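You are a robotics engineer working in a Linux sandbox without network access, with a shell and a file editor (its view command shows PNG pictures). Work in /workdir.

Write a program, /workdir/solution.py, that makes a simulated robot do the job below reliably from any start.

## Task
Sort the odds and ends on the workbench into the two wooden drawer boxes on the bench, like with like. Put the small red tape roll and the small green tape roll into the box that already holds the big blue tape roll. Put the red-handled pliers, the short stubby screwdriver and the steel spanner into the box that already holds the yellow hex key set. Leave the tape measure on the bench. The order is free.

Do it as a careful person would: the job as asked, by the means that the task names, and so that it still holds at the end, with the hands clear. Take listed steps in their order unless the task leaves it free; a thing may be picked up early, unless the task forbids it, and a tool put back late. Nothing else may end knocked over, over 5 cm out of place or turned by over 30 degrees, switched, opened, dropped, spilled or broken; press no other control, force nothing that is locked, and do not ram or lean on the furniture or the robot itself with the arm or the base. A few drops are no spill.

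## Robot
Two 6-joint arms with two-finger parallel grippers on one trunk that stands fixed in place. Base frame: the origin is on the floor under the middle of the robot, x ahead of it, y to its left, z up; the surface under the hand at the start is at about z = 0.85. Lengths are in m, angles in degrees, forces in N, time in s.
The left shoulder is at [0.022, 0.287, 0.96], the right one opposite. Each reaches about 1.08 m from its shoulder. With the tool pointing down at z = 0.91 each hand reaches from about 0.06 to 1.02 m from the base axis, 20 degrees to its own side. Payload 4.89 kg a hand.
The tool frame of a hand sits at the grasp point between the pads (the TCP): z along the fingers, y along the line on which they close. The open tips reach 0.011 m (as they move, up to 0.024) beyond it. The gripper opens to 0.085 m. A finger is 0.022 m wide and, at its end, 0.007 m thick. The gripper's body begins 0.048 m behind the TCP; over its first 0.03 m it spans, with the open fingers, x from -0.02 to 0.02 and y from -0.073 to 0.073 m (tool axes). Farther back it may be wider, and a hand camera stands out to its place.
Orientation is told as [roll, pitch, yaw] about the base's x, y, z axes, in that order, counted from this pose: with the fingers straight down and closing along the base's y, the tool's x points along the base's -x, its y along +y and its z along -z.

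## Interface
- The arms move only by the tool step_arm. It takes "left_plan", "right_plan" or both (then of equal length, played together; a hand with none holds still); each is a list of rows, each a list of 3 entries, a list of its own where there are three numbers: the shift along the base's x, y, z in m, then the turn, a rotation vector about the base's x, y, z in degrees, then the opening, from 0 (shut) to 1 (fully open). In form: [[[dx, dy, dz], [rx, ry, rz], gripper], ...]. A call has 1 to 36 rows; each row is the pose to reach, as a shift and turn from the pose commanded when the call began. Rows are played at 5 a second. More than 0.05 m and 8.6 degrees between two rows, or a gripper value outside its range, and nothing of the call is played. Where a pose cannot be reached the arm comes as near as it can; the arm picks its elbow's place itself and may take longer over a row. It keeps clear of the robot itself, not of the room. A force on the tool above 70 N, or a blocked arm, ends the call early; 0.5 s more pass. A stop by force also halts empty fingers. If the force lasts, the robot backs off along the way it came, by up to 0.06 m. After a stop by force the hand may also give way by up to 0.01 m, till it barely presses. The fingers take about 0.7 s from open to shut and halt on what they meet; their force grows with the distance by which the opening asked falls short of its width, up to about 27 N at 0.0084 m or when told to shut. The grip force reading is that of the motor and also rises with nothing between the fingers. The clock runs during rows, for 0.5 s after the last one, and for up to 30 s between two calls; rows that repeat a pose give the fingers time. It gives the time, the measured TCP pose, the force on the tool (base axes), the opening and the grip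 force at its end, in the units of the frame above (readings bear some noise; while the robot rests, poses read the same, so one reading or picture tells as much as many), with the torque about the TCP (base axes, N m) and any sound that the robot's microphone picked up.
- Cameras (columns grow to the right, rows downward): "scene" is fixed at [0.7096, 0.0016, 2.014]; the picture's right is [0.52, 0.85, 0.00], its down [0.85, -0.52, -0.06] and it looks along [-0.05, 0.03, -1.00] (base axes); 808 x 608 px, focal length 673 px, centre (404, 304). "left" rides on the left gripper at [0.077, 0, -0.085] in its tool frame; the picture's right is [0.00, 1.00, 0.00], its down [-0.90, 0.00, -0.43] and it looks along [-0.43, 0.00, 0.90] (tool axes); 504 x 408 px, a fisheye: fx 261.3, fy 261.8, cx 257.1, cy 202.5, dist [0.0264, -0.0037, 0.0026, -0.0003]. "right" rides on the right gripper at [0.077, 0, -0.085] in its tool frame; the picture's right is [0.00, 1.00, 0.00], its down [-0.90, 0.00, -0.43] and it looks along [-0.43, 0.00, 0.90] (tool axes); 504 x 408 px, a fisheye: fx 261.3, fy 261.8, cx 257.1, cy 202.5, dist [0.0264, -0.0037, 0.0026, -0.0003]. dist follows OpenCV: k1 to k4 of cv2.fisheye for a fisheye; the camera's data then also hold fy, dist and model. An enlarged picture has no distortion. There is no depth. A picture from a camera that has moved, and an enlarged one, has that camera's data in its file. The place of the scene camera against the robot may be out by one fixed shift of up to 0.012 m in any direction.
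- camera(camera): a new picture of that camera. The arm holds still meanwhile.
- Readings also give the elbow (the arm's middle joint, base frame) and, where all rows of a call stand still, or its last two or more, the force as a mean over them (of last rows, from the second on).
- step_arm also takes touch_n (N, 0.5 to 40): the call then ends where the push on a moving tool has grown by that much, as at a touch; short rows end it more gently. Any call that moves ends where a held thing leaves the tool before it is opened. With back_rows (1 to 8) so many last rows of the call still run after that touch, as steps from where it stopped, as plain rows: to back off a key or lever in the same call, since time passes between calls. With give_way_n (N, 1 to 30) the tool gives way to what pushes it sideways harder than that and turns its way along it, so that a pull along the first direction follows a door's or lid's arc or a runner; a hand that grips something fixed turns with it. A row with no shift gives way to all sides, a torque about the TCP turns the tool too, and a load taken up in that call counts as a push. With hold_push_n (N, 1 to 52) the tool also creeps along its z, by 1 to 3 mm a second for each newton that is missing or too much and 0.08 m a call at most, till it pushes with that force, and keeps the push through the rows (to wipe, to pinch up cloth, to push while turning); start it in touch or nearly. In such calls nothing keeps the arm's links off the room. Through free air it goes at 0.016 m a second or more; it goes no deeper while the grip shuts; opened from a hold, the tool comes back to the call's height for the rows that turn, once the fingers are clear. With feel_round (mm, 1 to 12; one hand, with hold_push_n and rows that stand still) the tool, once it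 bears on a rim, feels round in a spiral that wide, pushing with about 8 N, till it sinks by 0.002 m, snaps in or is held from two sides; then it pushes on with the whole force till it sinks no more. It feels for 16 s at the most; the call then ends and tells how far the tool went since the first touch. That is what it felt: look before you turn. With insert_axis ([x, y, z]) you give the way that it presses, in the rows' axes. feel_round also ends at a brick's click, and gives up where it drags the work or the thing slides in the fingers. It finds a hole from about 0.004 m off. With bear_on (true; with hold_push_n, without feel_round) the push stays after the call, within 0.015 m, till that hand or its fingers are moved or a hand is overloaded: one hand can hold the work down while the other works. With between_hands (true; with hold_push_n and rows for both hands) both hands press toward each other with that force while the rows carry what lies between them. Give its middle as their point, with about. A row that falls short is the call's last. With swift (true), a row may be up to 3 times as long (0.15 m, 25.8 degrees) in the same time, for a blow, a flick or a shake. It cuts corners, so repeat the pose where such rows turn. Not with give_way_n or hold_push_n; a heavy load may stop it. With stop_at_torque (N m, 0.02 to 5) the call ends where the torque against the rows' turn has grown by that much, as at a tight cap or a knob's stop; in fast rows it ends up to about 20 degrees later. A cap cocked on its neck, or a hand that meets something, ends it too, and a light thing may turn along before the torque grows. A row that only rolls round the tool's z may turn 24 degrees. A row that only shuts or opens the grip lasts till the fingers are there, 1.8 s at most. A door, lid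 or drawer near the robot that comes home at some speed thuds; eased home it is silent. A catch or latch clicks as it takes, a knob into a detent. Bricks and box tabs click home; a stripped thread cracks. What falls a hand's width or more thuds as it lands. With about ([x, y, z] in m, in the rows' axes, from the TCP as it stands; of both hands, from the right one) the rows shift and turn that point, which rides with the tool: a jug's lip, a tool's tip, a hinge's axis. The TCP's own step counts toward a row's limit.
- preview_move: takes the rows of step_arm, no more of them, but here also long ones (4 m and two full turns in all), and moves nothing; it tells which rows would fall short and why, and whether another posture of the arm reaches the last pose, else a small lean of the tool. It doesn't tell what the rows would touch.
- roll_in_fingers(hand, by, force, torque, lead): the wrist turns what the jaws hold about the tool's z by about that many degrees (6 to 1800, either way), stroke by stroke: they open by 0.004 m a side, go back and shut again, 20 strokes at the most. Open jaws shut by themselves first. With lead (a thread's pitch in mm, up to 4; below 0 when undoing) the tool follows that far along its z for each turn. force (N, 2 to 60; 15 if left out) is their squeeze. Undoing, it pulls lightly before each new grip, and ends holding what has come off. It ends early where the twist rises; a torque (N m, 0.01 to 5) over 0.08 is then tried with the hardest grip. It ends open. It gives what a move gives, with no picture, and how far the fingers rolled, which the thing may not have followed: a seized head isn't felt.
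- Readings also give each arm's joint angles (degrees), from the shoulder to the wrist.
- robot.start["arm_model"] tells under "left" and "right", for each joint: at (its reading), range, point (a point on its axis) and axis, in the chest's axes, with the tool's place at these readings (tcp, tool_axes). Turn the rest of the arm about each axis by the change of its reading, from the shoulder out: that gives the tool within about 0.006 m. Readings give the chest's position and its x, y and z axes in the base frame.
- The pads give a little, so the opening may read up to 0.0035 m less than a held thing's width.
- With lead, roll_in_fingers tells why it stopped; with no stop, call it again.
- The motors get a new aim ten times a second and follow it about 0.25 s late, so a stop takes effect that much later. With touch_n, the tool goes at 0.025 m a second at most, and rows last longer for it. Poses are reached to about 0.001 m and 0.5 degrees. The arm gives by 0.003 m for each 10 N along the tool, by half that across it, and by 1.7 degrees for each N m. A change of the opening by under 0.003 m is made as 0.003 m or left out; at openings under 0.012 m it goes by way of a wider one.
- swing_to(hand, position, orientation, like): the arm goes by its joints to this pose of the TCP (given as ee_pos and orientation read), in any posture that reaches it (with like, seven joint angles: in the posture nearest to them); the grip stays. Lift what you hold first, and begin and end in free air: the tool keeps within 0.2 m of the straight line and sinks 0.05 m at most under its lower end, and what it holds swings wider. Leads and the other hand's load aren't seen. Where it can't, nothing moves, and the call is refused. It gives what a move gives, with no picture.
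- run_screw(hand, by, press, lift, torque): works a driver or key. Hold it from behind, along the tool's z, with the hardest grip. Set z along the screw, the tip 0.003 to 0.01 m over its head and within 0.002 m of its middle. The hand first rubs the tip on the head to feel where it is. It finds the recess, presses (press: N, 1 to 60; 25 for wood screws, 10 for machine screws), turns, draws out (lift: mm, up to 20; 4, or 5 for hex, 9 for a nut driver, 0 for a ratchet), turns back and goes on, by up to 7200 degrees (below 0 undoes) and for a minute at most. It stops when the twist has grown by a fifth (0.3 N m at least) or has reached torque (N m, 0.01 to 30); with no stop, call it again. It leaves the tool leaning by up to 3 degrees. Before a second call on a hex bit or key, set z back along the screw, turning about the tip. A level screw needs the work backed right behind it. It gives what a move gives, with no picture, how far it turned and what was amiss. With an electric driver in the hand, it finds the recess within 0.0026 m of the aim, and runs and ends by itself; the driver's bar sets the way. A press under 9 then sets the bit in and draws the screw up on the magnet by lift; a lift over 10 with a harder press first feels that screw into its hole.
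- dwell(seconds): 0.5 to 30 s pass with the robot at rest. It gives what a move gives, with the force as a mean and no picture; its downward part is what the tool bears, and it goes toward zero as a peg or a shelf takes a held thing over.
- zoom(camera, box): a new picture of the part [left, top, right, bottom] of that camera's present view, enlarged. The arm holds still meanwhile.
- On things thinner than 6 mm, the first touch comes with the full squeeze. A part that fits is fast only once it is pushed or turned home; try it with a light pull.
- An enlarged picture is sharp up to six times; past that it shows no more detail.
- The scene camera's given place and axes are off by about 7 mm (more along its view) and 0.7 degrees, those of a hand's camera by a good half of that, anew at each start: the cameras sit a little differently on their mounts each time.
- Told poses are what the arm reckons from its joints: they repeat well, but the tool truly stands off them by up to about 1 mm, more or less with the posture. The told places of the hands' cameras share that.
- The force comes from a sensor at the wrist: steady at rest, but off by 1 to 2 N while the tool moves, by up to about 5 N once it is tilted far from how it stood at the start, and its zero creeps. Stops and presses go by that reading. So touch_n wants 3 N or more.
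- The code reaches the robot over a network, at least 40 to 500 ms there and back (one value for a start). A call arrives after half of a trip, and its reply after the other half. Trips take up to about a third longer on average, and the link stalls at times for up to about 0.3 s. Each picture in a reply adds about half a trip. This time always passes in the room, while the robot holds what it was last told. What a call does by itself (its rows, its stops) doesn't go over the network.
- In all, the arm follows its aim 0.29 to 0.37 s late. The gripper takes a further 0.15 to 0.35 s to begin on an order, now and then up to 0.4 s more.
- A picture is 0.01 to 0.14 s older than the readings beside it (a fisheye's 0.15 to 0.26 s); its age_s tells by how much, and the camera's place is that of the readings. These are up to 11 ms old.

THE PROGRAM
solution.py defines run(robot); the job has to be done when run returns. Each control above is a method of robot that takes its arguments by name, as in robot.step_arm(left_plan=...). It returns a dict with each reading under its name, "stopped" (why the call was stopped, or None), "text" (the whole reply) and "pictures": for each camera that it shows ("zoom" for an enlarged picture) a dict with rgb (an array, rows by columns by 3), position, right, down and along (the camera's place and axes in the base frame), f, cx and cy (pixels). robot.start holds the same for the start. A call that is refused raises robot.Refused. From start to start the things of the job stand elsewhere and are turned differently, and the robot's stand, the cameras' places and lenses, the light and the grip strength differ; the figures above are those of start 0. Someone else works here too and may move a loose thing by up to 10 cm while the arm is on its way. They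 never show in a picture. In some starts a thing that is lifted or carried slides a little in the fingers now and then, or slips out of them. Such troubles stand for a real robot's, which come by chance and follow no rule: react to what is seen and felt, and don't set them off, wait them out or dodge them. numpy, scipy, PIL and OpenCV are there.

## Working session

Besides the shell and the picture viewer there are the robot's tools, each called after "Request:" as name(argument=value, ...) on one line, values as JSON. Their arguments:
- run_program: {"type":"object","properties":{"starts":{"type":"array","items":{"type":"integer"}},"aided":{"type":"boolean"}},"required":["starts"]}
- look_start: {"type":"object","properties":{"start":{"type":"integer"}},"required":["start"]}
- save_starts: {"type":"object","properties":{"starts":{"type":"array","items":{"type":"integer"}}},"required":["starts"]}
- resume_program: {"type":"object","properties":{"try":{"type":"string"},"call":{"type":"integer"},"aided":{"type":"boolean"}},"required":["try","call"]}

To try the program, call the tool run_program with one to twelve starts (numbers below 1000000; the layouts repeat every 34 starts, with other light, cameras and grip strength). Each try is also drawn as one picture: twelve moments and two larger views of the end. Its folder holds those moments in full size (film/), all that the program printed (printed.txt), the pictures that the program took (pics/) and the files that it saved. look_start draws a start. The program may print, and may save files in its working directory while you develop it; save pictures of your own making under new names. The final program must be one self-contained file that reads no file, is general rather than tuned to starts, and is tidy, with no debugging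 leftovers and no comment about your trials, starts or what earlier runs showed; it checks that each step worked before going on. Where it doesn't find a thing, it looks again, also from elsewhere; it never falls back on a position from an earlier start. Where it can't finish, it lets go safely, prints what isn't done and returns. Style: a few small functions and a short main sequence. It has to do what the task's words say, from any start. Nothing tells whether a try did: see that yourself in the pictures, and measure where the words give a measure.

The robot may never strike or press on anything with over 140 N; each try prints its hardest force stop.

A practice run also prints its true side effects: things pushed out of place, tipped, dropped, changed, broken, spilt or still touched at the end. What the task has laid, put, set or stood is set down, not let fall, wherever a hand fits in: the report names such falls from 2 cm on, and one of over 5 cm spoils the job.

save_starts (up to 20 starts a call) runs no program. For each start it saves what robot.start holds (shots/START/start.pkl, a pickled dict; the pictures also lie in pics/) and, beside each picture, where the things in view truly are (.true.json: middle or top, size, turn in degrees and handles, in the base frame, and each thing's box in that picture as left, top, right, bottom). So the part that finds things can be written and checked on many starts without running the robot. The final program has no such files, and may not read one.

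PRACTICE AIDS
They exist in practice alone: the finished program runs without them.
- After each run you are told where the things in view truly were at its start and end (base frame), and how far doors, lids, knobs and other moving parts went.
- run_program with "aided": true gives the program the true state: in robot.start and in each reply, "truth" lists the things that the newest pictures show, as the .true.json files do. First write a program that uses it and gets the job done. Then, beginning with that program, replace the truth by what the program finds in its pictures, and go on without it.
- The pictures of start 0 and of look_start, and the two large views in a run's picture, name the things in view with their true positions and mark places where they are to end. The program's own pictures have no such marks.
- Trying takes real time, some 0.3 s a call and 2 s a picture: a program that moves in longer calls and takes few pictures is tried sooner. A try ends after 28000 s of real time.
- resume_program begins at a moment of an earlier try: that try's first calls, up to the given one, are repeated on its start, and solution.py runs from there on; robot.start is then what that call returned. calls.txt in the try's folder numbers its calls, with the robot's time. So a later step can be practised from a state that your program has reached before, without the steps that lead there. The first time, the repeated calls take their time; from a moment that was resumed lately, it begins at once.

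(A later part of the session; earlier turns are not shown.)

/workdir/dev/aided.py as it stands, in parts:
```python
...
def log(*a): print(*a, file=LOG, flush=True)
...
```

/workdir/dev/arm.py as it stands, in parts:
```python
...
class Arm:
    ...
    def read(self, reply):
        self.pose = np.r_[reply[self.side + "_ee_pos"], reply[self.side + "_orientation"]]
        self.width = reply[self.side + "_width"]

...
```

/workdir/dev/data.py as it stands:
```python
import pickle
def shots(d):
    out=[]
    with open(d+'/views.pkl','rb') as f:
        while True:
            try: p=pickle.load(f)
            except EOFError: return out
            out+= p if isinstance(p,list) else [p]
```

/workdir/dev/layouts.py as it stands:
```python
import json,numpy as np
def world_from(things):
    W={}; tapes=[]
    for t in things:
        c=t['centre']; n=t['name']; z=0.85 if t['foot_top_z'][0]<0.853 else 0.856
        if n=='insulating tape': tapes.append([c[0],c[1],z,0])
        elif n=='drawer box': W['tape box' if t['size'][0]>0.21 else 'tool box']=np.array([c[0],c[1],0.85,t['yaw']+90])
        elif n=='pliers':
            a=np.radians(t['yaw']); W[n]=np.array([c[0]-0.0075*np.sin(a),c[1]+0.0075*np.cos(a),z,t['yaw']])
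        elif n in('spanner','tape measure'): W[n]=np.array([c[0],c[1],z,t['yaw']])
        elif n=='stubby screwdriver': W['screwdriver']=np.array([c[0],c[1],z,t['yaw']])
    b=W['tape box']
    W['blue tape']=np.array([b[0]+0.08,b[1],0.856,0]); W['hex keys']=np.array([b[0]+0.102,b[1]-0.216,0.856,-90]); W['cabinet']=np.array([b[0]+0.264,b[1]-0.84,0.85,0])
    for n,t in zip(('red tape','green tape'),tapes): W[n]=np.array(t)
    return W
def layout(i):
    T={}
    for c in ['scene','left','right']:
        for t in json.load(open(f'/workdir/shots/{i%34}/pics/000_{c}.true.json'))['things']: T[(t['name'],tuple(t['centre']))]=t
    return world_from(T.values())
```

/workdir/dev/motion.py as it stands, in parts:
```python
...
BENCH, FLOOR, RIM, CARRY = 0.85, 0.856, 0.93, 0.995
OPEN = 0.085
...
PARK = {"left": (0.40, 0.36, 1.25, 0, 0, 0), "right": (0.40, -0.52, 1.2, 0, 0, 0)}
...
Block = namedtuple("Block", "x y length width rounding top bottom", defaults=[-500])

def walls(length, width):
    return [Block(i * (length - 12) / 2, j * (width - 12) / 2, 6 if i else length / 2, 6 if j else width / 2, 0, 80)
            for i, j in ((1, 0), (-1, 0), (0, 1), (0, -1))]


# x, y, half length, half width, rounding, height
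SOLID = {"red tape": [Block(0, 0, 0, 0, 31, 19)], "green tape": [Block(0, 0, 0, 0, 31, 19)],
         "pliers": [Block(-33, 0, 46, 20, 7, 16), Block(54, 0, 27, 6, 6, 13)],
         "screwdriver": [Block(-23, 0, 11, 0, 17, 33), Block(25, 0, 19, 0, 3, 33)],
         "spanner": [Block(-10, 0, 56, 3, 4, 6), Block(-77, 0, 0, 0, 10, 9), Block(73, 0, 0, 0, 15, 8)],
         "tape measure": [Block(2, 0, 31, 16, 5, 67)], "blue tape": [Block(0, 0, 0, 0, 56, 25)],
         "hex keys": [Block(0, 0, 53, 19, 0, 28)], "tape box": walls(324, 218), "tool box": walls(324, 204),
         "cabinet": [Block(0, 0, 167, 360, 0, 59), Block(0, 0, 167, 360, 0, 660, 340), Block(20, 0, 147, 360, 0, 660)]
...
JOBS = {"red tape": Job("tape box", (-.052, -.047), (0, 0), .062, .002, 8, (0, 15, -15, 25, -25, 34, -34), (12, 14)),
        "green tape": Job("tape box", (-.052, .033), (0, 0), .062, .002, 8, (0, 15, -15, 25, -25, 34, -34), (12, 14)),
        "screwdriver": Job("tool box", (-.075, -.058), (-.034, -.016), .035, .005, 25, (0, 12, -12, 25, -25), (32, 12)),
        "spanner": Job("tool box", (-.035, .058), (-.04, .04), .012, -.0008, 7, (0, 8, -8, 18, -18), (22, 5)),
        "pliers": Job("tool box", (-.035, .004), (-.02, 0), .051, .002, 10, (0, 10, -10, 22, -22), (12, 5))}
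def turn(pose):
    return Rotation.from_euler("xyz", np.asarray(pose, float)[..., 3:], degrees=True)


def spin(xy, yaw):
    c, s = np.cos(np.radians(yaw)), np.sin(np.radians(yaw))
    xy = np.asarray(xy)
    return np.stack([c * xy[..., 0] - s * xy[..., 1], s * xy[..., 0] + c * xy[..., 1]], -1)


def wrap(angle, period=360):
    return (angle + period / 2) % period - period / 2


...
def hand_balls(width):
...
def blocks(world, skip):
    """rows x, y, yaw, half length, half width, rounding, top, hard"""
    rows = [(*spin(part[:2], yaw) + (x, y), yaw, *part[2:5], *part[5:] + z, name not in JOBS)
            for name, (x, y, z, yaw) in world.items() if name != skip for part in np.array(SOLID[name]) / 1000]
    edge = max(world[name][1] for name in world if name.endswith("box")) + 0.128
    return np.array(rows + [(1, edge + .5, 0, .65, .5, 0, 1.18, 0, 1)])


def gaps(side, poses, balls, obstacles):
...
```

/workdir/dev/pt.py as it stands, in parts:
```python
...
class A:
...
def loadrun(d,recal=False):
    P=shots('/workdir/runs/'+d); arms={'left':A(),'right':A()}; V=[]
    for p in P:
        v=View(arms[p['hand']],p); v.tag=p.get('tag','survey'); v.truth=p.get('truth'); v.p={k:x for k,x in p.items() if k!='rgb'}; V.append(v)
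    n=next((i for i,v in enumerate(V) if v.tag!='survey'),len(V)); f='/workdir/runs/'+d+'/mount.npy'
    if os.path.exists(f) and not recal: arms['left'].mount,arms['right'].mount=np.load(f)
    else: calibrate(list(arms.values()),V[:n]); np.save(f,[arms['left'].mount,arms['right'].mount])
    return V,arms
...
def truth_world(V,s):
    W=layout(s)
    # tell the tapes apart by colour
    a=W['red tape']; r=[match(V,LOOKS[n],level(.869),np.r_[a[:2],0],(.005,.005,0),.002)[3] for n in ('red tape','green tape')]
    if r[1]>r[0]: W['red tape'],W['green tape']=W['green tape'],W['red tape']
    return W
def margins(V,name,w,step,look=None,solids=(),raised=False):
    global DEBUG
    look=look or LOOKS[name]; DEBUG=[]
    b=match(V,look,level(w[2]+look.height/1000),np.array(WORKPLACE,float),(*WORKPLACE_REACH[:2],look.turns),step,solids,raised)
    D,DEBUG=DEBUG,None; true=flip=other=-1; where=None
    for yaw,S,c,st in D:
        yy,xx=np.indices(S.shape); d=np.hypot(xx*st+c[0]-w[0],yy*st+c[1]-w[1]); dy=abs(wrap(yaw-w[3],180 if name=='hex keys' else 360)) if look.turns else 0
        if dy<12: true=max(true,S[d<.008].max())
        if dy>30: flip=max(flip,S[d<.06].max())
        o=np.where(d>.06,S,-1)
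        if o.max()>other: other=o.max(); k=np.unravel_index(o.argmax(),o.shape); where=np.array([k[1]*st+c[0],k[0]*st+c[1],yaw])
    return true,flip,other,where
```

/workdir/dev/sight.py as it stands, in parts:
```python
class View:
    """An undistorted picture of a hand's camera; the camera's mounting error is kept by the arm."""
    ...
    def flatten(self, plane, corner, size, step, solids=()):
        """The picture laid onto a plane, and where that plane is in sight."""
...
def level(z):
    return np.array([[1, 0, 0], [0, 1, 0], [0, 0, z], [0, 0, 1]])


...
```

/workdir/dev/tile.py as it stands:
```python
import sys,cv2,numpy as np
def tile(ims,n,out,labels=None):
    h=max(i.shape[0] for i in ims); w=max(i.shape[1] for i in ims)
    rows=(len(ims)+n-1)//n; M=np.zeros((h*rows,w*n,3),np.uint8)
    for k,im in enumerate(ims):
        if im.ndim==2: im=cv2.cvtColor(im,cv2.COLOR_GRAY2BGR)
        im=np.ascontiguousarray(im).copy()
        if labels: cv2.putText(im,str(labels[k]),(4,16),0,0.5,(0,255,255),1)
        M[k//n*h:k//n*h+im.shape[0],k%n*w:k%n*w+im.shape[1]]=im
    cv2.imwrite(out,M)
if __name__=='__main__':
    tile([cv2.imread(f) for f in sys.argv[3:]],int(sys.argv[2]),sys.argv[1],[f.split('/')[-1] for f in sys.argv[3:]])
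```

```bash
cd /workdir && python3 - <<'E'
s=open('dev/motion.py').read()
old=s[s.index("def walls("):s.index("# x, y, half length")]
new='''def walls(length, width):
    return [block for side in (1, -1) for block in (Block(side * (length - 9) / 2, 0, 4.5, width / 2, 0, 80),
                                                    Block(0, side * (width - 15) / 2, length / 2, 7.5, 0, 80))]


'''
open('dev/motion.py','w').write(s.replace(old,new))
E
cat > dev/looks.py <<'E'


def circle(x, y, radius):
    return spin([radius, 0], np.arange(0, 361, 15)) + (x, y)


def mirrored(*lines):
    return [np.array(line) * (1, side) for line in lines for side in (1, -1)]


def roll_look(height, colour, outer, inner):
    return Look(height, 0, [circle(0, 0, outer), circle(0, 0, inner)], colour, [circle(0, 0, (outer + inner) / 2)])


def box_look(length, width):
    rims = (length / 2, width / 2), (length / 2 - 8.5, width / 2 - 14.5)
    return Look(80, 15, mirrored(*[[(-x, 0), (-x, y), (x, y), (x, 0)] for x, y in rims]))


def pliers_look(spread):
    outside = [(-85, 23), (-80, 27), (-45, 27.5), (-20, 25.5), (0, 23), (10, 22.5), (16, 18), (34, 11)]
    inside = [(-85, 23), (-85, 17), (-80, 14), (-45, 14.5), (-20, 12.5), (0, 9), (10, 6.5), (16, 9), (33, 3)]
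    jaw, handle = [(45, -12), (70, -12), (87, -5.5)], [(-80, 20.5), (-50, 21), (-20, 19.5), (0, 16.5), (8, 15)]
    lines = [spin(np.subtract(line, (42, 0)), -spread / 2) + (42, 0) for line in (outside, inside, jaw, handle)]
    return Look(10, 180, mirrored(*lines[:3]), (175, 65, 65), mirrored(lines[3]))


Look = namedtuple("Look", "height turns outlines colour fills", defaults=[None, []])
LOOKS = {
    "blue tape": roll_look(25, (54, 88, 162), 56, 41),
    "hex keys": Look(28, 90, mirrored([(-52, 13), (52, 13), (52, 18), (-52, 18), (-52, 13)]),
                     (205, 180, 85), mirrored([(-50, 15.5), (50, 15.5)])),
    "tape box": box_look(324, 218), "tool box": box_look(324, 204),
    "tape measure": Look(60, 180, mirrored([(-20, 16), (20, 16)]) + [circle(22.5, 0, 8.5)],
                         (68, 68, 68), mirrored([(-22, 9), (10, 9), (10, 3), (-22, 3)])),
    "red tape": roll_look(19, (180, 60, 60), 31, 19.5), "green tape": roll_look(19, (62, 126, 70), 31, 19.5),
    "pliers": pliers_look(0),
    "screwdriver": Look(16, 180, mirrored([(-50, 0), (-49, 10), (-42, 17), (-22, 17), (-6, 12.5), (1, 13), (4, 10), (4, 2.7), (44, 2.7), (47, 0)]),
                        (54, 54, 54), mirrored([(-44, 4), (-40, 11), (-22, 11), (-2, 7)], [(-40, 3), (-2, 2)])),
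    "spanner": Look(4, 180, mirrored([(-66, 5.3), (0, 6), (40, 7.3), (60, 10), (66, 13.5), (75, 14.5), (85, 9)])
                    + [circle(-76.5, 0, 10.3), circle(-76.5, 0, 6.8), circle(73, 0, 6.5)[6:19]])}
SHELF_EDGE = Look(39, 6, [[(0, -200), (0, 200)]], (205, 160, 105), [[(8, -200), (8, 200)]])
CABINET_FRONT = Look(0, 0, [[(y + side, 65), (y + side, 150)] for y in (350, 110, -98) for side in (10, -10)]
                     + [[(-300, 39), (340, 39), (340, 0), (360, 0), (360, 65)]])


def trace(lines):
    """Points (as complex numbers, in m) a millimetre apart along the lines, and the lines' directions there."""
    ends = [(complex(*a), complex(*b)) for line in lines for a, b in zip(line, line[1:])]
    steps = [(a + (b - a) * share, (b - a) / abs(b - a)) for a, b in ends for share in np.arange(0, 1, 1 / abs(b - a))]
    points, directions = np.array(steps, complex).reshape(-1, 2).T
    return points / 1000, directions


def slopes(views, plane, grid, solids):
    """For each view: the part of the map that it covers, where it sees, its log colours and their gradients."""
    for view in views:
        rgb, seen = view.flatten(plane, *grid, solids)
        left, top, width, height = cv2.boundingRect(seen)
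        if width:
            part = np.s_[top:top + height, left:left + width]
            logs, seen = np.log(rgb[part] + np.float32(15)), seen[part][..., None]
            yield part, seen, logs, cv2.Sobel(logs, -1, 1, 0) * seen, cv2.Sobel(logs, -1, 0, 1) * seen


def relief(views, grid, solids):
    """A map of where the views disagree about the bench: 0 for mere paint, 1 for a thing that lies on it."""
    total = np.zeros((*grid[1][::-1], 4), "f4")
    for part, seen, _, dx, dy in slopes(views, level(BENCH), grid, solids):
        dx, dy = dx.mean(2), dy.mean(2)
        total[part] += np.dstack([dx, dy, dx ** 2 + dy ** 2, seen])
    dx, dy, power, count = total.transpose(2, 0, 1)
    scatter, power = (power - (dx ** 2 + dy ** 2) / count.clip(1)) / (count - 1).clip(1), power / count.clip(1)
    share = cv2.GaussianBlur(scatter, (0, 0), KS) / (cv2.GaussianBlur(power, (0, 0), KS) + KR)
    return ((share - R0) / R1).clip(R2, 1)[..., None]


def evidence(views, colour, plane, grid, solids):
    """Maps of the plane, averaged over the views: edges by their doubled angle, and likeness to the colour."""
    total = np.zeros((*grid[1][::-1], 4), "f4")
    for part, seen, logs, dx, dy in slopes(views, plane, grid, solids):
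        xx, yy, xy = (cv2.transform(product, np.ones((1, 3))) for product in (dx * dx, dy * dy, dx * dy))
        off = cv2.transform(logs - np.log(np.add(colour or 0, 15), dtype="f4"), np.array([[3, -3, 0], [0, 3, -3], [KL, KL, KL]]))
        tint = np.exp(-cv2.transform(off * off, np.ones((1, 3)))) * seen[..., 0]
        total[part] += np.dstack([(xx - yy) / (xx + yy + KE), 2 * xy / (xx + yy + KE), tint, seen])
    return total[..., :3] / total[..., 3:].clip(1)


def mean_along(maps, cells, weights, half):
    """For each shift of the cells over the maps, the weighted mean of the maps at these cells."""
    kernel = np.zeros((2 * half[1] + 1, 2 * half[0] + 1, weights.shape[1]), "f4")
    np.add.at(kernel, (cells.imag.round().astype(int) + half[1], cells.real.round().astype(int) + half[0]), weights / len(cells))
    return cv2.matchTemplate(maps, kernel, cv2.TM_CCORR).clip(0)


def match(views, look, plane, guess, reach, step, solids=(), raised=False):
    """The best x, y and yaw of the look on the plane within reach of the guess, and its score."""
    (outline, directions), (fill, _) = trace(look.outlines), trace(look.fills)
    count = int(np.ceil(reach[2] * abs(outline).max() / step / 90))
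    yaws = guess[2] + np.linspace(-reach[2], reach[2], 2 * count + 1)
    spins = np.exp(1j * np.radians(yaws))
    swept = np.outer(spins, np.r_[outline, fill]) / step
    half, room = np.array([abs(swept.real).max(), abs(swept.imag).max()], int) + 2, np.ceil(np.divide(reach[:2], step)).astype(int)
    grid = guess[:2] - (room + half) * step, 4 * (room + half) + 1, step / 2
    maps = cv2.pyrDown(evidence(views, look.colour, plane, grid, solids) * (relief(views, grid, solids) if raised else 1))
    found = []
    for yaw, spun in zip(yaws, spins):
        across = -(directions * spun) ** 2
        scores = mean_along(maps[..., :2], outline * spun / step, np.c_[across.real, across.imag], half)
        if look.colour:
            scores = np.sqrt(scores * mean_along(maps[..., 2], fill * spun / step, np.ones((len(fill), 1)), half))
        if DEBUG is not None: DEBUG.append((yaw, scores, guess[:2] - room * step, step))
        _, score, _, cell = cv2.minMaxLoc(scores)
        found.append((*(guess[:2] + (cell - room) * step), wrap(yaw), score))
    return np.array(max(found, key=lambda option: option[3]))


def outline_boxes(world):
    """The eight corners of each block of the things, grown a little."""
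    signs = np.array(list(itertools.product((-1, 1), repeat=3)))
    return [np.c_[spin(signs[:, :2] * (np.array([length, width]) + 0.8 * rounding + 0.003), yaw) + (x, y),
                  np.where(signs[:, 2] > 0, min(top, 1.1), BENCH)]
            for x, y, yaw, length, width, rounding, top, bottom, _ in blocks(world, None)[:-1] if bottom < BENCH]


def find_cabinet(views):
    x, y, yaw, _ = match(views, SHELF_EDGE, level(BENCH + SHELF_EDGE.height / 1000), np.array([0.9, -0.45, 0]), (0.15, 0, 6), 0.001)
    front = np.array([[*spin([0, 1], yaw), 0, 0], [0, 0, 1, 0], [x, y, BENCH, 1]]).T
    along, _, _, score = match(views, CABINET_FRONT, front, np.zeros(3), (0.3, 0.002, 0), 0.002)
    return np.r_[spin([0.167, along], yaw) + (x, y), BENCH, yaw], _, score
KE, KL, KS, KR, R0, R1, R2, DEBUG = 0.5, 0.35, 2, 0.05, 0.05, 0.25, 0.0, None
E
cat > dev/t.py <<'E'
exec(open('/workdir/dev/pt.py').read())
cv2.setNumThreads(1)
for s in map(int,sys.argv[1:]):
    V,arms=loadrun(f'008_start{s}'); V=V[:16]; W=truth_world(V,s); t=time.time()
    c=find_cabinet(V); print(s,'cabinet',((c[0]-W['cabinet'])*(1000,1000,0,1)).round(1),round(c[2],2),f'{time.time()-t:.1f}s'); K={'cabinet':W['cabinet']}
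    for name,look in LOOKS.items():
        t=time.time(); w=W[name]; loose=name in JOBS or name=='tape measure'; so=outline_boxes(K) if loose else ()
        m=margins(V,name,w,.003,solids=so,raised=loose); K[name]=w
        f=match(V,look,level(w[2]+look.height/1000),w[[0,1,3]],(.008,.008,min(look.turns,6)),.001,so)
        print(s,f'{name:13} true {m[0]:.2f} flip {m[1]:.2f} other {m[2]:.2f}',f'fine {f[3]:.2f} err',((f[:2]-w[:2])*1000).round(1),wrap(f[2]-w[3]).round(1),m[3] if m[2]>.6*m[0] else '')
E
(python3 dev/t.py 0 2 1 3 > dev/o1.txt & python3 dev/t.py 9 13 5 12 > dev/o2.txt; wait); cat dev/o1.txt dev/o2.txt | awk '{k=$2; if($3!="true")k=k $3; if($2=="cabinet")k=$2; print k"\t"$0}' | sort -k1,1 -s | cut -f2 | grep -vE "blue|green"
```

```text
0 cabinet [0. 2. 0. 0.] 0.63 1.3s
2 cabinet [1. 0. 0. 0.] 0.69 0.8s
1 cabinet [2. 0. 0. 0.] 0.56 0.9s
3 cabinet [0. 0. 0. 0.] 0.63 0.8s
9 cabinet [0. 2. 0. 0.] 0.47 1.0s
13 cabinet [1. 0. 0. 0.] 0.54 0.9s
5 cabinet [-2.7 -1.2  0.  -0.4] 0.49 1.1s
12 cabinet [3. 0. 0. 0.] 0.61 0.9s
0 hex keys      true 0.71 flip 0.30 other 0.34 fine 0.59 err [0. 1.] 0.0 
2 hex keys      true 0.73 flip 0.28 other 0.37 fine 0.66 err [ 0. -1.] 0.0 
1 hex keys      true 0.72 flip 0.29 other 0.32 fine 0.63 err [-1.  0.] 0.0 
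3 hex keys      true 0.71 flip 0.30 other 0.35 fine 0.64 err [-2.  0.] 0.0 
9 hex keys      true 0.72 flip 0.31 other 0.30 fine 0.61 err [-2.  1.] 0.0 
13 hex keys      true 0.70 flip 0.29 other 0.36 fine 0.63 err [-1.  0.] 0.0 
5 hex keys      true 0.70 flip 0.30 other 0.36 fine 0.58 err [-1. -1.] 0.0 
12 hex keys      true 0.67 flip 0.30 other 0.35 fine 0.54 err [0. 0.] 0.0 
0 pliers        true 0.74 flip 0.45 other 0.50 fine 0.66 err [-1.  2.] 0.0 [  0.58   -0.302 -57.966]
2 pliers        true 0.75 flip 0.49 other 0.54 fine 0.66 err [0. 0.] 0.0 [  0.52   -0.386 -76.271]
1 pliers        true 0.72 flip 0.45 other 0.51 fine 0.67 err [0. 1.] 0.0 [   0.46    -0.362 -128.136]
3 pliers        true 0.62 flip 0.41 other 0.43 fine 0.70 err [-1.  0.] 0.0 [  0.484  -0.392 -88.475]
9 pliers        true 0.76 flip 0.50 other 0.55 fine 0.64 err [1. 1.] 0.0 [   0.571   -0.44  -118.983]
13 pliers        true 0.67 flip 0.46 other 0.49 fine 0.58 err [1. 2.] -1.0 [  0.475  -0.431 140.339]
5 pliers        true 0.69 flip 0.47 other 0.51 fine 0.56 err [0. 1.] 1.0 [  0.676  -0.476 -51.864]
12 pliers        true 0.74 flip 0.50 other 0.55 fine 0.66 err [1. 1.] 1.0 [  0.61   -0.431 -39.661]
0 red tape      true 0.79 flip -1.00 other 0.22 fine 0.74 err [-1.  1.] 0.0 
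2 red tape      true 0.80 flip -1.00 other 0.23 fine 0.71 err [-1.  0.] 0.0 
1 red tape      true 0.77 flip -1.00 other 0.23 fine 0.67 err [0. 1.] 0.0 
3 red tape      true 0.78 flip -1.00 other 0.24 fine 0.70 err [0. 0.] 0.0 
9 red tape      true 0.76 flip -1.00 other 0.24 fine 0.71 err [-1.  1.] 0.0 
13 red tape      true 0.78 flip -1.00 other 0.20 fine 0.70 err [0. 1.] 0.0 
5 red tape      true 0.71 flip -1.00 other 0.18 fine 0.66 err [-2.  1.] 0.0 
12 red tape      true 0.76 flip -1.00 other 0.22 fine 0.70 err [1. 1.] 0.0 
0 screwdriver   true 0.49 flip 0.36 other 0.30 fine 0.47 err [3. 0.] -1.5 [  0.826  -0.248 -84.706]
2 screwdriver   true 0.56 flip 0.33 other 0.33 fine 0.52 err [0. 1.] 1.5 
1 screwdriver   true 0.60 flip 0.38 other 0.31 fine 0.55 err [-2.  0.] -3.0 
3 screwdriver   true 0.53 flip 0.37 other 0.29 fine 0.50 err [1. 3.] 1.5 
9 screwdriver   true 0.56 flip 0.36 other 0.32 fine 0.50 err [2. 2.] 3.0 
13 screwdriver   true 0.63 flip 0.38 other 0.29 fine 0.57 err [-1. -1.] 0.0 
5 screwdriver   true 0.56 flip 0.40 other 0.30 fine 0.50 err [-2.  2.] -1.5 
12 screwdriver   true 0.58 flip 0.39 other 0.31 fine 0.52 err [-1. -1.] -1.5 
0 spanner       true 0.39 flip 0.29 other 0.18 fine 0.46 err [0. 0.] -2.0 
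2 spanner       true 0.52 flip 0.42 other 0.21 fine 0.44 err [1. 0.] 0.0 
1 spanner       true 0.46 flip 0.36 other 0.17 fine 0.46 err [ 1. -1.] 0.0 
3 spanner       true 0.44 flip 0.34 other 0.16 fine 0.45 err [ 0. -1.] -1.0 
9 spanner       true 0.30 flip 0.25 other 0.26 fine 0.45 err [1. 2.] 1.0 [ 0.496  0.103 99.31 ]
13 spanner       true 0.36 flip 0.27 other 0.15 fine 0.40 err [0. 0.] -1.0 
5 spanner       true 0.35 flip 0.32 other 0.23 fine 0.36 err [0. 1.] 0.0 [ 0.496  0.1   99.31 ]
12 spanner       true 0.42 flip 0.33 other 0.18 fine 0.46 err [ 1. -1.] 0.0 
0 tape box      true 0.47 flip -1.00 other 0.52 fine 0.47 err [1. 1.] 0.4 [0.784 0.136 1.364]
2 tape box      true 0.53 flip -1.00 other 0.54 fine 0.54 err [0. 0.] 0.4 [0.733 0.136 1.364]
1 tape box      true 0.52 flip -1.00 other 0.54 fine 0.52 err [0. 1.] 0.4 [0.733 0.037 1.364]
3 tape box      true 0.56 flip -1.00 other 0.57 fine 0.57 err [0. 0.] 0.4 [0.733 0.085 1.364]
9 tape box      true 0.48 flip -1.00 other 0.48 fine 0.45 err [0. 0.] 0.0 [0.832 0.085 1.364]
13 tape box      true 0.51 flip -1.00 other 0.53 fine 0.51 err [0. 1.] 0.4 [0.733 0.037 1.364]
5 tape box      true 0.47 flip -1.00 other 0.50 fine 0.45 err [0. 0.] 0.4 [0.832 0.085 1.364]
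12 tape box      true 0.44 flip -1.00 other 0.51 fine 0.45 err [2. 0.] 0.0 [0.784 0.136 1.364]
0 tape measure  true 0.69 flip 0.53 other 0.43 fine 0.74 err [0. 0.] 0.0 [ 0.808 -0.398  0.   ]
2 tape measure  true 0.70 flip 0.54 other 0.40 fine 0.72 err [ 0. -1.] 0.0 
1 tape measure  true 0.71 flip 0.56 other 0.35 fine 0.77 err [0. 1.] 0.0 
3 tape measure  true 0.73 flip 0.54 other 0.45 fine 0.78 err [-1.  0.] 0.0 [   0.493   -0.275 -102.857]
9 tape measure  true 0.69 flip 0.52 other 0.38 fine 0.72 err [0. 1.] 2.0 
13 tape measure  true 0.70 flip 0.56 other 0.40 fine 0.75 err [0. 0.] 0.0 
5 tape measure  true 0.68 flip 0.50 other 0.34 fine 0.71 err [-1.  0.] 2.0 
12 tape measure  true 0.68 flip 0.56 other 0.43 fine 0.71 err [1. 1.] 2.0 [  0.511  -0.341 145.714]
0 tool box      true 0.55 flip -1.00 other 0.45 fine 0.48 err [1. 1.] 0.0 [ 0.781  0.337 -0.   ]
2 tool box      true 0.59 flip -1.00 other 0.50 fine 0.52 err [0. 0.] 0.5 [ 0.73   0.337 -0.   ]
1 tool box      true 0.58 flip -1.00 other 0.52 fine 0.51 err [0. 1.] 0.5 [ 0.73   0.238 -0.   ]
3 tool box      true 0.59 flip -1.00 other 0.58 fine 0.56 err [-1.  0.] 0.0 [ 0.73   0.286 -0.   ]
9 tool box      true 0.54 flip -1.00 other 0.49 fine 0.42 err [0. 1.] 0.5 [ 0.832  0.286 -0.   ]
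13 tool box      true 0.57 flip -1.00 other 0.50 fine 0.50 err [0. 1.] 0.5 [ 0.73   0.238 -0.   ]
5 tool box      true 0.51 flip -1.00 other 0.51 fine 0.42 err [0. 0.] 0.0 [ 0.832  0.286 -0.   ]
12 tool box      true 0.51 flip -1.00 other 0.43 fine 0.46 err [1. 0.] 0.0 [ 0.781  0.337 -0.   ]
```

```bash
cd /workdir && python3 - <<'E'
s=open('dev/looks.py').read()
old=s[s.index("def roll_look("):s.index("def trace(")]
new='''def roll_look(height, colour, outer, inner):
    return Look(height, 0, [[circle(0, 0, outer), circle(0, 0, inner)]], colour, [circle(0, 0, (outer + inner) / 2)])


def box_look(length, width):
    rims = (length / 2, width / 2), (length / 2 - 8.5, width / 2 - 14.5)
    return Look(80, 15, [mirrored(*[[(-x, y), (x, y)] for x, y in rims]), [[(x * end, -y), (x * end, y)] for x, y in rims for end in (1, -1)]])


def pliers_look(spread):
    outside = [(-85, 23), (-80, 27), (-45, 27.5), (-20, 25.5), (0, 23), (10, 22.5), (16, 18), (34, 11)]
    inside = [(-85, 23), (-85, 17), (-80, 14), (-45, 14.5), (-20, 12.5), (0, 9), (10, 6.5), (16, 9), (33, 3)]
    jaw, handle = [(45, -12), (70, -12), (87, -5.5)], [(-80, 20.5), (-50, 21), (-20, 19.5), (0, 16.5), (8, 15)]
    lines = [spin(np.subtract(line, (42, 0)), -spread / 2) + (42, 0) for line in (outside, inside, jaw, handle)]
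    return Look(10, 180, [[np.array(line) * (1, side) for line in lines[:3]] for side in (1, -1)], (175, 65, 65), mirrored(lines[3]))


Look = namedtuple("Look", "height turns parts colour fill", defaults=[None, []])
LOOKS = {
    "blue tape": roll_look(25, (54, 88, 162), 56, 41),
    "hex keys": Look(28, 90, [mirrored([(-52, 13), (52, 13), (52, 18), (-52, 18), (-52, 13)])],
                     (205, 180, 85), mirrored([(-50, 15.5), (50, 15.5)])),
    "tape box": box_look(324, 218), "tool box": box_look(324, 204),
    "tape measure": Look(60, 180, [mirrored([(-20, 16), (20, 16)]), [circle(22.5, 0, 8.5)]],
                         (68, 68, 68), mirrored([(-22, 9), (10, 9), (10, 3), (-22, 3)])),
    "red tape": roll_look(19, (180, 60, 60), 31, 19.5), "green tape": roll_look(19, (62, 126, 70), 31, 19.5),
    "pliers": pliers_look(0),
    "screwdriver": Look(16, 180, [mirrored([(-50, 0), (-49, 10), (-42, 17), (-22, 17), (-6, 12.5), (1, 13), (4, 10), (4, 3)]),
                                  mirrored([(6, 2.7), (44, 2.7), (47, 0)])],
                        (54, 54, 54), mirrored([(-44, 4), (-40, 11), (-22, 11), (-2, 7)], [(-40, 3), (-2, 2)])),
    "spanner": Look(4, 180, [mirrored([(-66, 5.3), (0, 6), (40, 7.3), (60, 10)]),
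                             [circle(-76.5, 0, 10.3), circle(-76.5, 0, 6.8)]
                             + [np.array(line) for line in HEAD]])}
SHELF_EDGE = Look(39, 6, [[[(0, -200), (0, 200)]]], (205, 160, 105), [[(8, -200), (8, 200)]])
CABINET_FRONT = Look(0, 0, [[[(y + side, 65), (y + side, 150)] for y in (350, 110, -98) for side in (10, -10)]
                            + [[(-300, 39), (340, 39), (340, 0), (360, 0), (360, 65)]]])


'''
s=s.replace(old,"HEAD = [[(60, 10), (67, 14.5), (75, 15.5), (83, 11), (87.5, 3), (73, 7), (68, 2), (69, -5), (83, -9.5), (75, -13.5), (67, -12.5), (60, -10)]]\n"+new)
old=s[s.index("def match("):s.index("def outline_boxes(")]
new='''def match(views, look, plane, guess, reach, step, solids=(), raised=False):
    """The best x, y and yaw of the look on the plane within reach of the guess, and its score."""
    parts, (fill, _) = [trace(lines) for lines in look.parts], trace(look.fill)
    points = np.concatenate([fill] + [outline for outline, _ in parts]) / step
    yaws = guess[2] + np.linspace(-reach[2], reach[2], 2 * int(np.ceil(reach[2] * abs(points).max() / 90)) + 1)
    spins = np.exp(1j * np.radians(yaws))
    swept = np.outer(spins, points)
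    half, room = np.array([abs(swept.real).max(), abs(swept.imag).max()], int) + 2, np.ceil(np.divide(reach[:2], step)).astype(int)
    grid = guess[:2] - (room + half) * step, 4 * (room + half) + 1, step / 2
    maps = cv2.pyrDown(evidence(views, look.colour, plane, grid, solids) * (relief(views, grid, solids) if raised else 1))
    found = []
    for yaw, spun in zip(yaws, spins):
        scores = [mean_along(maps[..., :2], outline * spun / step, (-(heading * spun) ** 2)[:, None].view(float), half) for outline, heading in parts]
        if look.colour:
            scores.append(mean_along(maps[..., 2], fill * spun / step, np.ones((len(fill), 1)), half))
        if DEBUG is not None: DEBUG.append((yaw, np.prod(scores, 0) ** (1 / len(scores)), guess[:2] - room * step, step))
        _, score, _, cell = cv2.minMaxLoc(np.prod(scores, 0))
        found.append((*(guess[:2] + (cell - room) * step), wrap(yaw), score ** (1 / len(scores))))
    return np.array(max(found, key=lambda option: option[3]))


'''
s=s.replace(old,new)
open('dev/looks.py','w').write(s)
E
cat >> dev/pt.py <<'E'
from layouts import world_from
def surveys(V):
    out=[]; cur=[]
    for v in V+[None]:
        if v is not None and v.tag=='survey': cur.append(v)
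        elif cur: out.append(cur); cur=[]
    return out
def truth_of(U,s):
    T={}
    for v in U:
        for t in v.truth:
            if t['foot_top_z'][0]<0.9: T[(t['name'],tuple(np.round(t['centre'],2)))]=t
    W=world_from(T.values())
    for n in JOBS:
        if n in W: W[n][2]=FLOOR if any((abs(W[n][:2]-W[b][:2])<(.16,.1)).all() for b in ('tape box','tool box')) else BENCH
    a=W['red tape']; r=[match(U,LOOKS[n],level(a[2]+.019),np.r_[a[:2],0],(.005,.005,0),.002)[3] for n in ('red tape','green tape')]
    if r[1]>r[0]: W['red tape'],W['green tape']=W['green tape'],W['red tape']
    return W
E
cat > dev/t2.py <<'E'
exec(open('/workdir/dev/pt.py').read())
ims=[]
for s in (0,1,2,3,5,9):
    V,arms=loadrun(f'008_start{s}'); W=layout(s)
    for name in ('spanner','screwdriver'):
        v=[v for v in V if v.tag=='hover '+name][0]; w=W[name]; l=LOOKS[name]
        f=match([v],l,level(w[2]+l.height/1000),w[[0,1,3]],(.006,.006,5),.0005)
        pl=np.array([[*spin([1,0],f[2]),0,0],[*spin([0,1],f[2]),0,0],[f[0],f[1],w[2]+l.height/1000,1]]).T
        m=np.ascontiguousarray(v.flatten(pl,(-.1,-.03),(800,240),.00025)[0][...,::-1])
        for part in l.parts:
            p=trace(part)[0][::2]
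            for q in (np.c_[p.real,p.imag]+(.1,.03))*4000: cv2.circle(m,tuple(q.round().astype(int)),1,(255,0,255),-1)
        ims.append(m)
tile(ims,2,'/workdir/dev/a.png')
E
python3 dev/t2.py
```

```text
(no output)
```

View /workdir/dev/a.png

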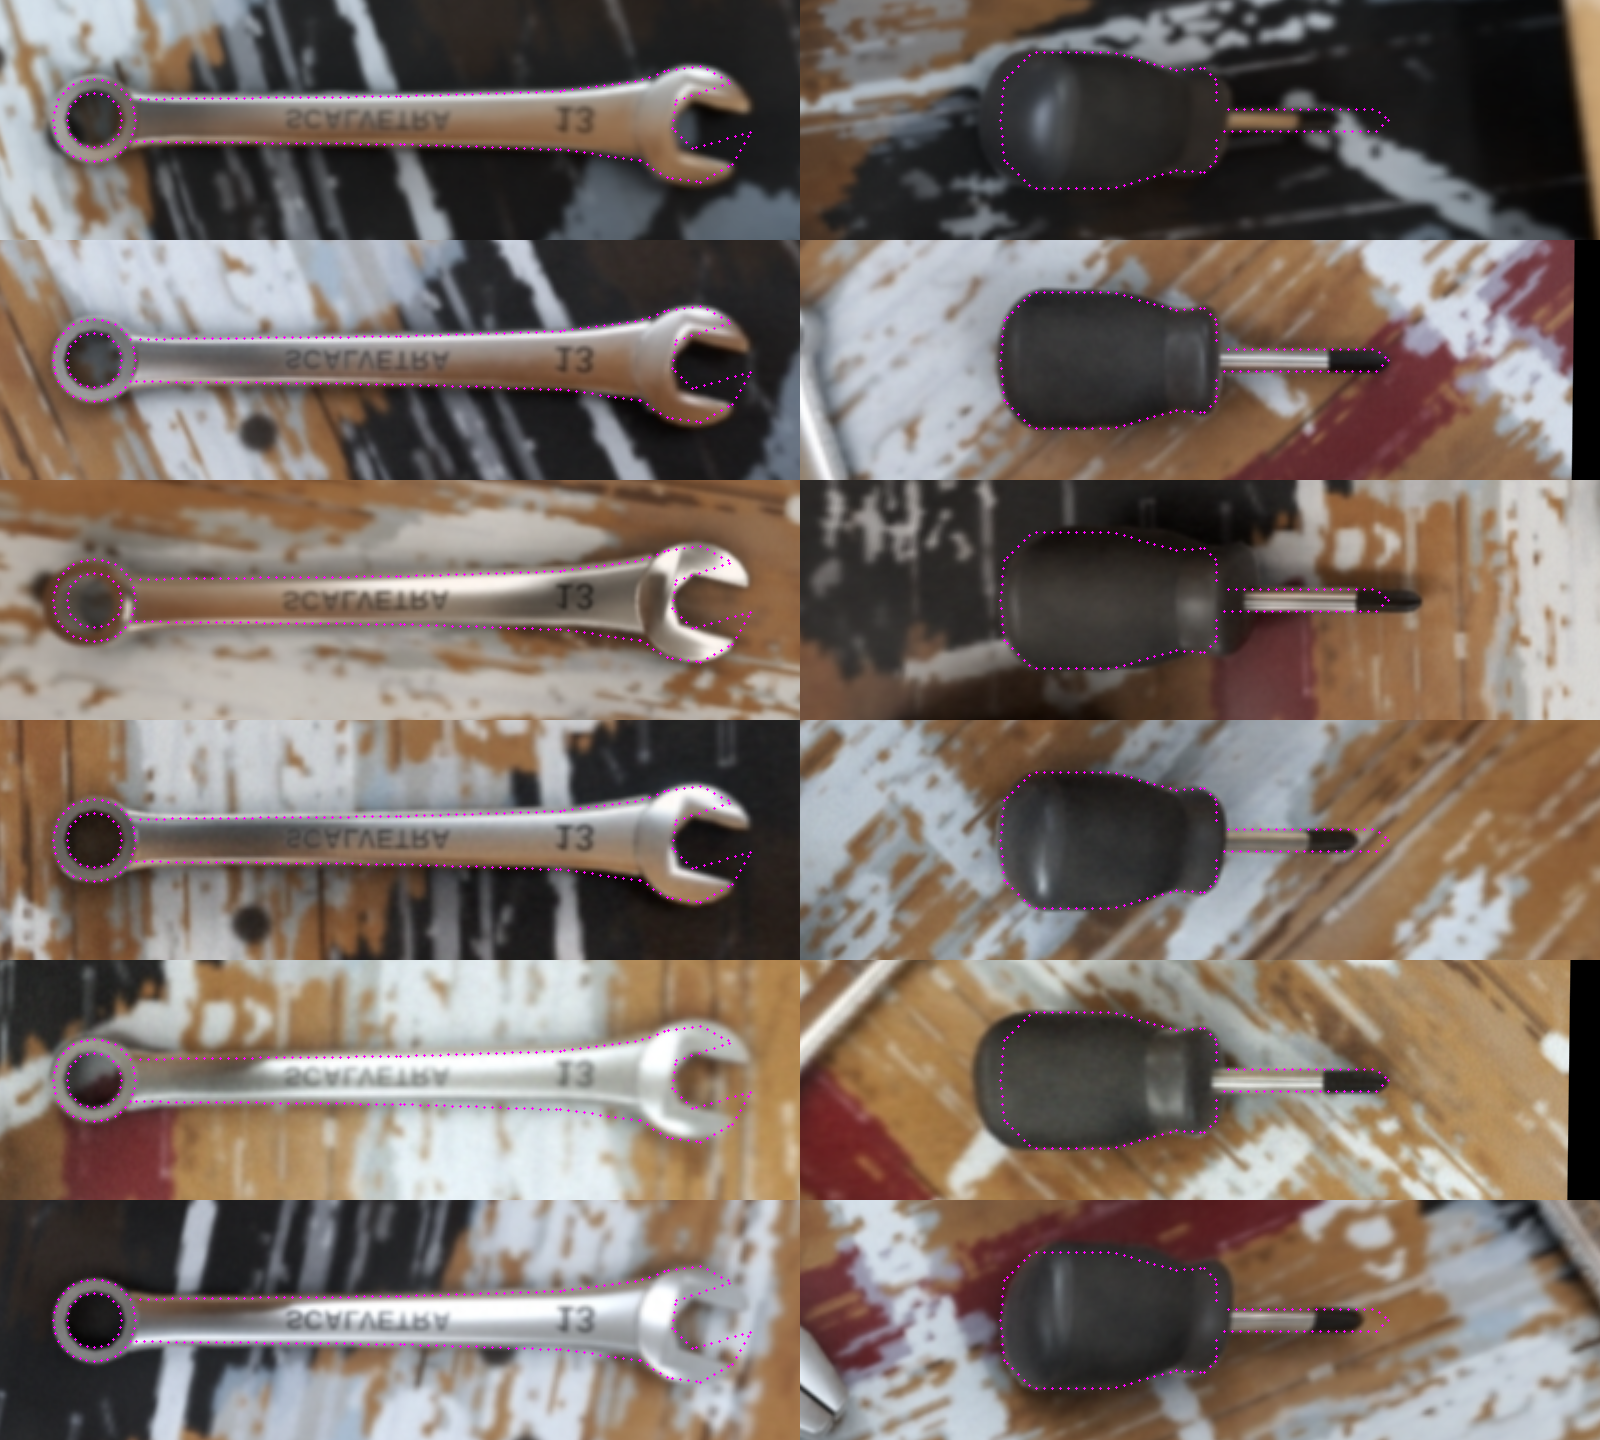

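```bash
cd /workdir && python3 - <<'E'
s=open('dev/looks.py').read()
s=s.replace(s[s.index("HEAD = "):s.index("def roll_look")],"")
old=s[s.index('    "spanner": Look('):s.index("SHELF_EDGE = ")]
new='''    "spanner": Look(4, 180, [mirrored([(-66, 5.5), (0, 6.2), (40, 7.5), (60, 10)]),
                             [circle(-76.5, 0, 10.3), circle(-76.5, 0, 6.8), circle(73.5, 0, 14.5)[2:10], circle(73.5, 0, 14.5)[15:23],
                              circle(74.5, 0, 6.5)[6:19]]])}
'''
open('dev/looks.py','w').write(s.replace(old,new))
E
cat > dev/t.py <<'E'
exec(open('/workdir/dev/pt.py').read())
cv2.setNumThreads(1)
for s in map(int,sys.argv[1:]):
    V,arms=loadrun(f'008_start{s}'); S=surveys(V); L=layout(s)
    for k,U in ((0,S[0]),(1,S[-1])):
        W=truth_of(U,s); K={n:L[n] for n in L if n not in JOBS and n!='tape measure'}
        for name in list(LOOKS)[4:]:
            look=LOOKS[name]; w=W[name]; so=outline_boxes(K); K[name]=w
            if name in('red tape','green tape') or (k and name=='tape measure'): continue
            m=margins(U,name,np.r_[w[:2],BENCH,w[3]],.003,solids=so,raised=True)
            f=match(U,look,level(w[2]+look.height/1000),w[[0,1,3]],(.008,.008,min(look.turns,6)),.001,so)
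            print(f'{name[:6]}{k}',s,f'true {m[0]:.2f} flip {m[1]:.2f} other {m[2]:.2f}',f'fine {f[3]:.2f} err',((f[:2]-w[:2])*1000).round(1),wrap(f[2]-w[3]).round(1),m[3] if m[2]>.6*m[0] else '')
E
(python3 dev/t.py 0 2 1 3 > dev/o1.txt & python3 dev/t.py 9 13 5 12 > dev/o2.txt; wait); cat dev/o1.txt dev/o2.txt | sort -k1,1 -s
```

```text
pliers0 0 true 0.69 flip 0.37 other 0.41 fine 0.59 err [-1.  2.] 0.0 
pliers0 2 true 0.71 flip 0.42 other 0.47 fine 0.60 err [0. 0.] 0.0 [  0.52   -0.383 -76.271]
pliers0 1 true 0.68 flip 0.38 other 0.42 fine 0.63 err [0. 1.] 0.0 [   0.46    -0.362 -125.085]
pliers0 3 true 0.57 flip 0.34 other 0.36 fine 0.63 err [-1.  0.] 0.0 [  0.481  -0.389 -94.576]
pliers0 9 true 0.72 flip 0.43 other 0.47 fine 0.59 err [0. 0.] 0.0 [   0.571   -0.44  -118.983]
pliers0 13 true 0.67 flip 0.42 other 0.44 fine 0.53 err [2. 1.] -1.0 [  0.475  -0.431 140.339]
pliers0 5 true 0.66 flip 0.42 other 0.45 fine 0.50 err [0. 0.] 1.0 [  0.676  -0.476 -51.864]
pliers0 12 true 0.71 flip 0.44 other 0.48 fine 0.60 err [1. 1.] 1.0 [  0.61   -0.431 -39.661]
pliers1 0 true 0.70 flip 0.45 other 0.46 fine 0.59 err [1. 1.] 0.0 [0.832 0.13  3.051]
pliers1 2 true 0.61 flip 0.46 other 0.47 fine 0.55 err [1. 0.] 1.0 [0.784 0.148 3.051]
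pliers1 1 true 0.23 flip 0.23 other 0.22 fine 0.23 err [4. 1.] 0.0 [  0.538  -0.218 -42.712]
pliers1 3 true 0.65 flip 0.43 other 0.46 fine 0.55 err [ 0. -1.] 0.0 [  0.637   0.088 176.949]
pliers1 9 true 0.67 flip 0.48 other 0.50 fine 0.58 err [0. 0.] 0.0 [   0.727    0.082 -180.   ]
pliers1 13 true 0.67 flip 0.43 other 0.47 fine 0.55 err [-2.  1.] 0.0 [ 0.796  0.013 -9.153]
pliers1 5 true 0.56 flip 0.42 other 0.42 fine 0.49 err [-2. -1.] 0.0 [0.883 0.106 9.153]
pliers1 12 true 0.64 flip 0.43 other 0.47 fine 0.53 err [0. 1.] 1.0 [0.841 0.136 3.051]
screwd0 0 true 0.42 flip 0.27 other 0.25 fine 0.40 err [3. 0.] -1.5 [  0.826  -0.248 -84.706]
screwd0 2 true 0.49 flip 0.22 other 0.33 fine 0.46 err [0. 1.] 1.5 [  0.598  -0.143 -10.588]
screwd0 1 true 0.52 flip 0.22 other 0.29 fine 0.47 err [-2.  0.] -3.0 
screwd0 3 true 0.44 flip 0.22 other 0.25 fine 0.40 err [1. 3.] 1.5 
screwd0 9 true 0.48 flip 0.22 other 0.31 fine 0.41 err [2. 2.] 3.0 [  0.487   0.16  -79.412]
screwd0 13 true 0.57 flip 0.20 other 0.22 fine 0.50 err [-1. -1.] 0.0 
screwd0 5 true 0.48 flip 0.24 other 0.28 fine 0.41 err [-2.  2.] -1.5 
screwd0 12 true 0.47 flip 0.21 other 0.24 fine 0.41 err [-2. -2.] -1.5 
screwd1 0 true 0.51 flip 0.29 other 0.35 fine 0.47 err [3. 0.] -3.0 [0.712 0.178 5.294]
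screwd1 2 true 0.58 flip 0.32 other 0.34 fine 0.50 err [-1. -1.] 0.0 
screwd1 1 true 0.63 flip 0.36 other 0.36 fine 0.60 err [-1. -1.] 1.5 
screwd1 3 true 0.54 flip 0.30 other 0.39 fine 0.47 err [2. 0.] 0.0 [   0.73     0.127 -174.706]
screwd1 9 true 0.52 flip 0.28 other 0.34 fine 0.45 err [ 1. -2.] -3.0 [0.76  0.121 0.   ]
screwd1 13 true 0.58 flip 0.35 other 0.32 fine 0.58 err [-1. -1.] 1.5 
screwd1 5 true 0.53 flip 0.28 other 0.29 fine 0.52 err [-1. -1.] 1.5 
screwd1 12 true 0.58 flip 0.33 other 0.36 fine 0.49 err [1. 1.] -1.5 [0.712 0.187 0.   ]
spanne0 0 true 0.37 flip 0.28 other 0.12 fine 0.43 err [1. 0.] -1.0 
spanne0 2 true 0.51 flip 0.38 other 0.11 fine 0.44 err [1. 0.] 0.0 
spanne0 1 true 0.47 flip 0.36 other 0.12 fine 0.45 err [ 1. -1.] 0.0 
spanne0 3 true 0.45 flip 0.34 other 0.10 fine 0.45 err [0. 0.] -1.0 
spanne0 9 true 0.29 flip 0.25 other 0.21 fine 0.46 err [1. 1.] 1.0 [ 0.496  0.103 99.31 ]
spanne0 13 true 0.37 flip 0.24 other 0.10 fine 0.39 err [0. 0.] -1.0 
spanne0 5 true 0.35 flip 0.31 other 0.19 fine 0.38 err [0. 0.] 1.0 
spanne0 12 true 0.43 flip 0.32 other 0.17 fine 0.43 err [1. 0.] 0.0 
spanne1 0 true 0.50 flip 0.38 other 0.13 fine 0.59 err [2. 1.] 0.0 
spanne1 2 true 0.36 flip 0.30 other 0.12 fine 0.38 err [0. 1.] 1.0 
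spanne1 1 true 0.53 flip 0.43 other 0.19 fine 0.47 err [0. 1.] -1.0 
spanne1 3 true 0.50 flip 0.39 other 0.14 fine 0.60 err [1. 0.] 0.0 
spanne1 9 true 0.44 flip 0.34 other 0.21 fine 0.46 err [2. 0.] -1.0 
spanne1 13 true 0.44 flip 0.37 other 0.13 fine 0.42 err [1. 1.] 0.0 
spanne1 5 true 0.32 flip 0.24 other 0.20 fine 0.29 err [2. 0.] 0.0 [ 0.496  0.1   99.31 ]
spanne1 12 true 0.52 flip 0.43 other 0.15 fine 0.57 err [2. 0.] -1.0 
tape m0 0 true 0.62 flip 0.37 other 0.34 fine 0.67 err [0. 0.] 0.0 
tape m0 2 true 0.64 flip 0.35 other 0.35 fine 0.65 err [ 0. -1.] 0.0 
tape m0 1 true 0.63 flip 0.35 other 0.30 fine 0.69 err [0. 1.] 0.0 
tape m0 3 true 0.67 flip 0.36 other 0.38 fine 0.71 err [-1.  0.] 0.0 
tape m0 9 true 0.61 flip 0.39 other 0.34 fine 0.65 err [0. 1.] 2.0 
tape m0 13 true 0.63 flip 0.36 other 0.36 fine 0.67 err [0. 0.] 0.0 
tape m0 5 true 0.61 flip 0.37 other 0.29 fine 0.64 err [-1.  0.] 2.0 
tape m0 12 true 0.60 flip 0.39 other 0.38 fine 0.62 err [1. 0.] 0.0 [  0.511  -0.341 145.714]
```

```bash
cd /workdir && cat > dev/t2.py <<'E'
exec(open('/workdir/dev/pt.py').read())
p0=shots('/workdir/runs/008_start0')[0]
R0_=turn(p0['pose']).as_matrix(); loc=R0_.T@(np.array(p0['position'])-p0['pose'][:3]); ax=R0_.T@np.array([p0['right'],p0['down'],p0['along']]).T
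def fake(pose):
    R=turn(pose).as_matrix(); a=R@ax; p=dict(p0,position=np.array(pose[:3])+R@loc,right=a[:,0],down=a[:,1],along=a[:,2]); return View(A(),p)
NEW={"right": [(.53, -.58, 1.1, 0, 0, 0), (.53, -.43, 1.1, 0, 0, 0), (.53, -.28, 1.1, 0, 0, 0), (.53, -.13, 1.1, 0, 0, 0),
              (.68, -.07, 1.1, 0, -16, 0), (.68, -.22, 1.1, 0, -16, 0), (.68, -.24, 1.1, 0, 0, -65),
              (.68, -.37, 1.1, 0, -16, 0), (.68, -.44, 1.1, 0, 0, 65), (.68, -.52, 1.1, 0, -16, 0)],
    "left": [(.52, .28, 1.15, 0, 0, 0), (.66, .28, 1.2, 0, -10, 0), (.66, .14, 1.2, 0, -10, 0), (.66, 0, 1.2, 0, -10, 0),
             (.68, -.12, 1.1, 0, -16, 0), (.64, -.03, 1.1, 0, 0, -65), (.53, 0, 1.1, 0, 0, 0), (.53, .15, 1.1, 0, 0, 0)]}
ims=[]
for s in (1,0,9):
    W=layout(s); K={n:W[n] for n in W if n not in JOBS}; so=outline_boxes(K); corner=np.array([.38,-.72])
    n=sum(fake(p).flatten(level(.85),corner,(467,800),.0015,so)[1] for side in NEW for p in NEW[side])
    im=np.array([(0,0,0),(0,0,200),(0,160,230),(0,200,120),(0,150,0)],'u1')[n.clip(0,4)]
    for i in range(20):
        Wi=layout(i)
        for nme in JOBS:
            if nme in Wi and abs(Wi['tape box'][0]-W['tape box'][0])<.01:
                q=Wi[nme][:2]-Wi['tape box'][:2]+W['tape box'][:2]; d=spin([.085 if nme in('spanner','pliers') else .03,0],Wi[nme][3])
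                cv2.line(im,tuple(((q-d-corner)/.0015).astype(int)),tuple(((q+d-corner)/.0015).astype(int)),(255,255,255),2)
    ims.append(im)
    for side in NEW:
        P=np.array([PARK[side]]+NEW[side]+[PARK[side]],float); path=np.concatenate([np.linspace(a,b,10) for a,b in zip(P,P[1:])])
        g,sl=gaps(side,path,hand_balls(OPEN),blocks(W,None)); print(s,side,g.min().round(3),sl.min().round(3))
tile(ims,3,'/workdir/dev/a.png')
E
python3 dev/t2.py
```

```text
Traceback (most recent call last):
  File "/workdir/dev/t2.py", line 25, in <module>
    g,sl=gaps(side,path,hand_balls(OPEN),blocks(W,None)); print(s,side,g.min().round(3),sl.min().round(3))
         ~~~~^^^^^^^^^^^^^^^^^^^^^^^^^^^^^^^^^^^^^^^^^^^
  File "<string>", line 119, in gaps
TypeError: 'numpy.ndarray' object is not callable
```

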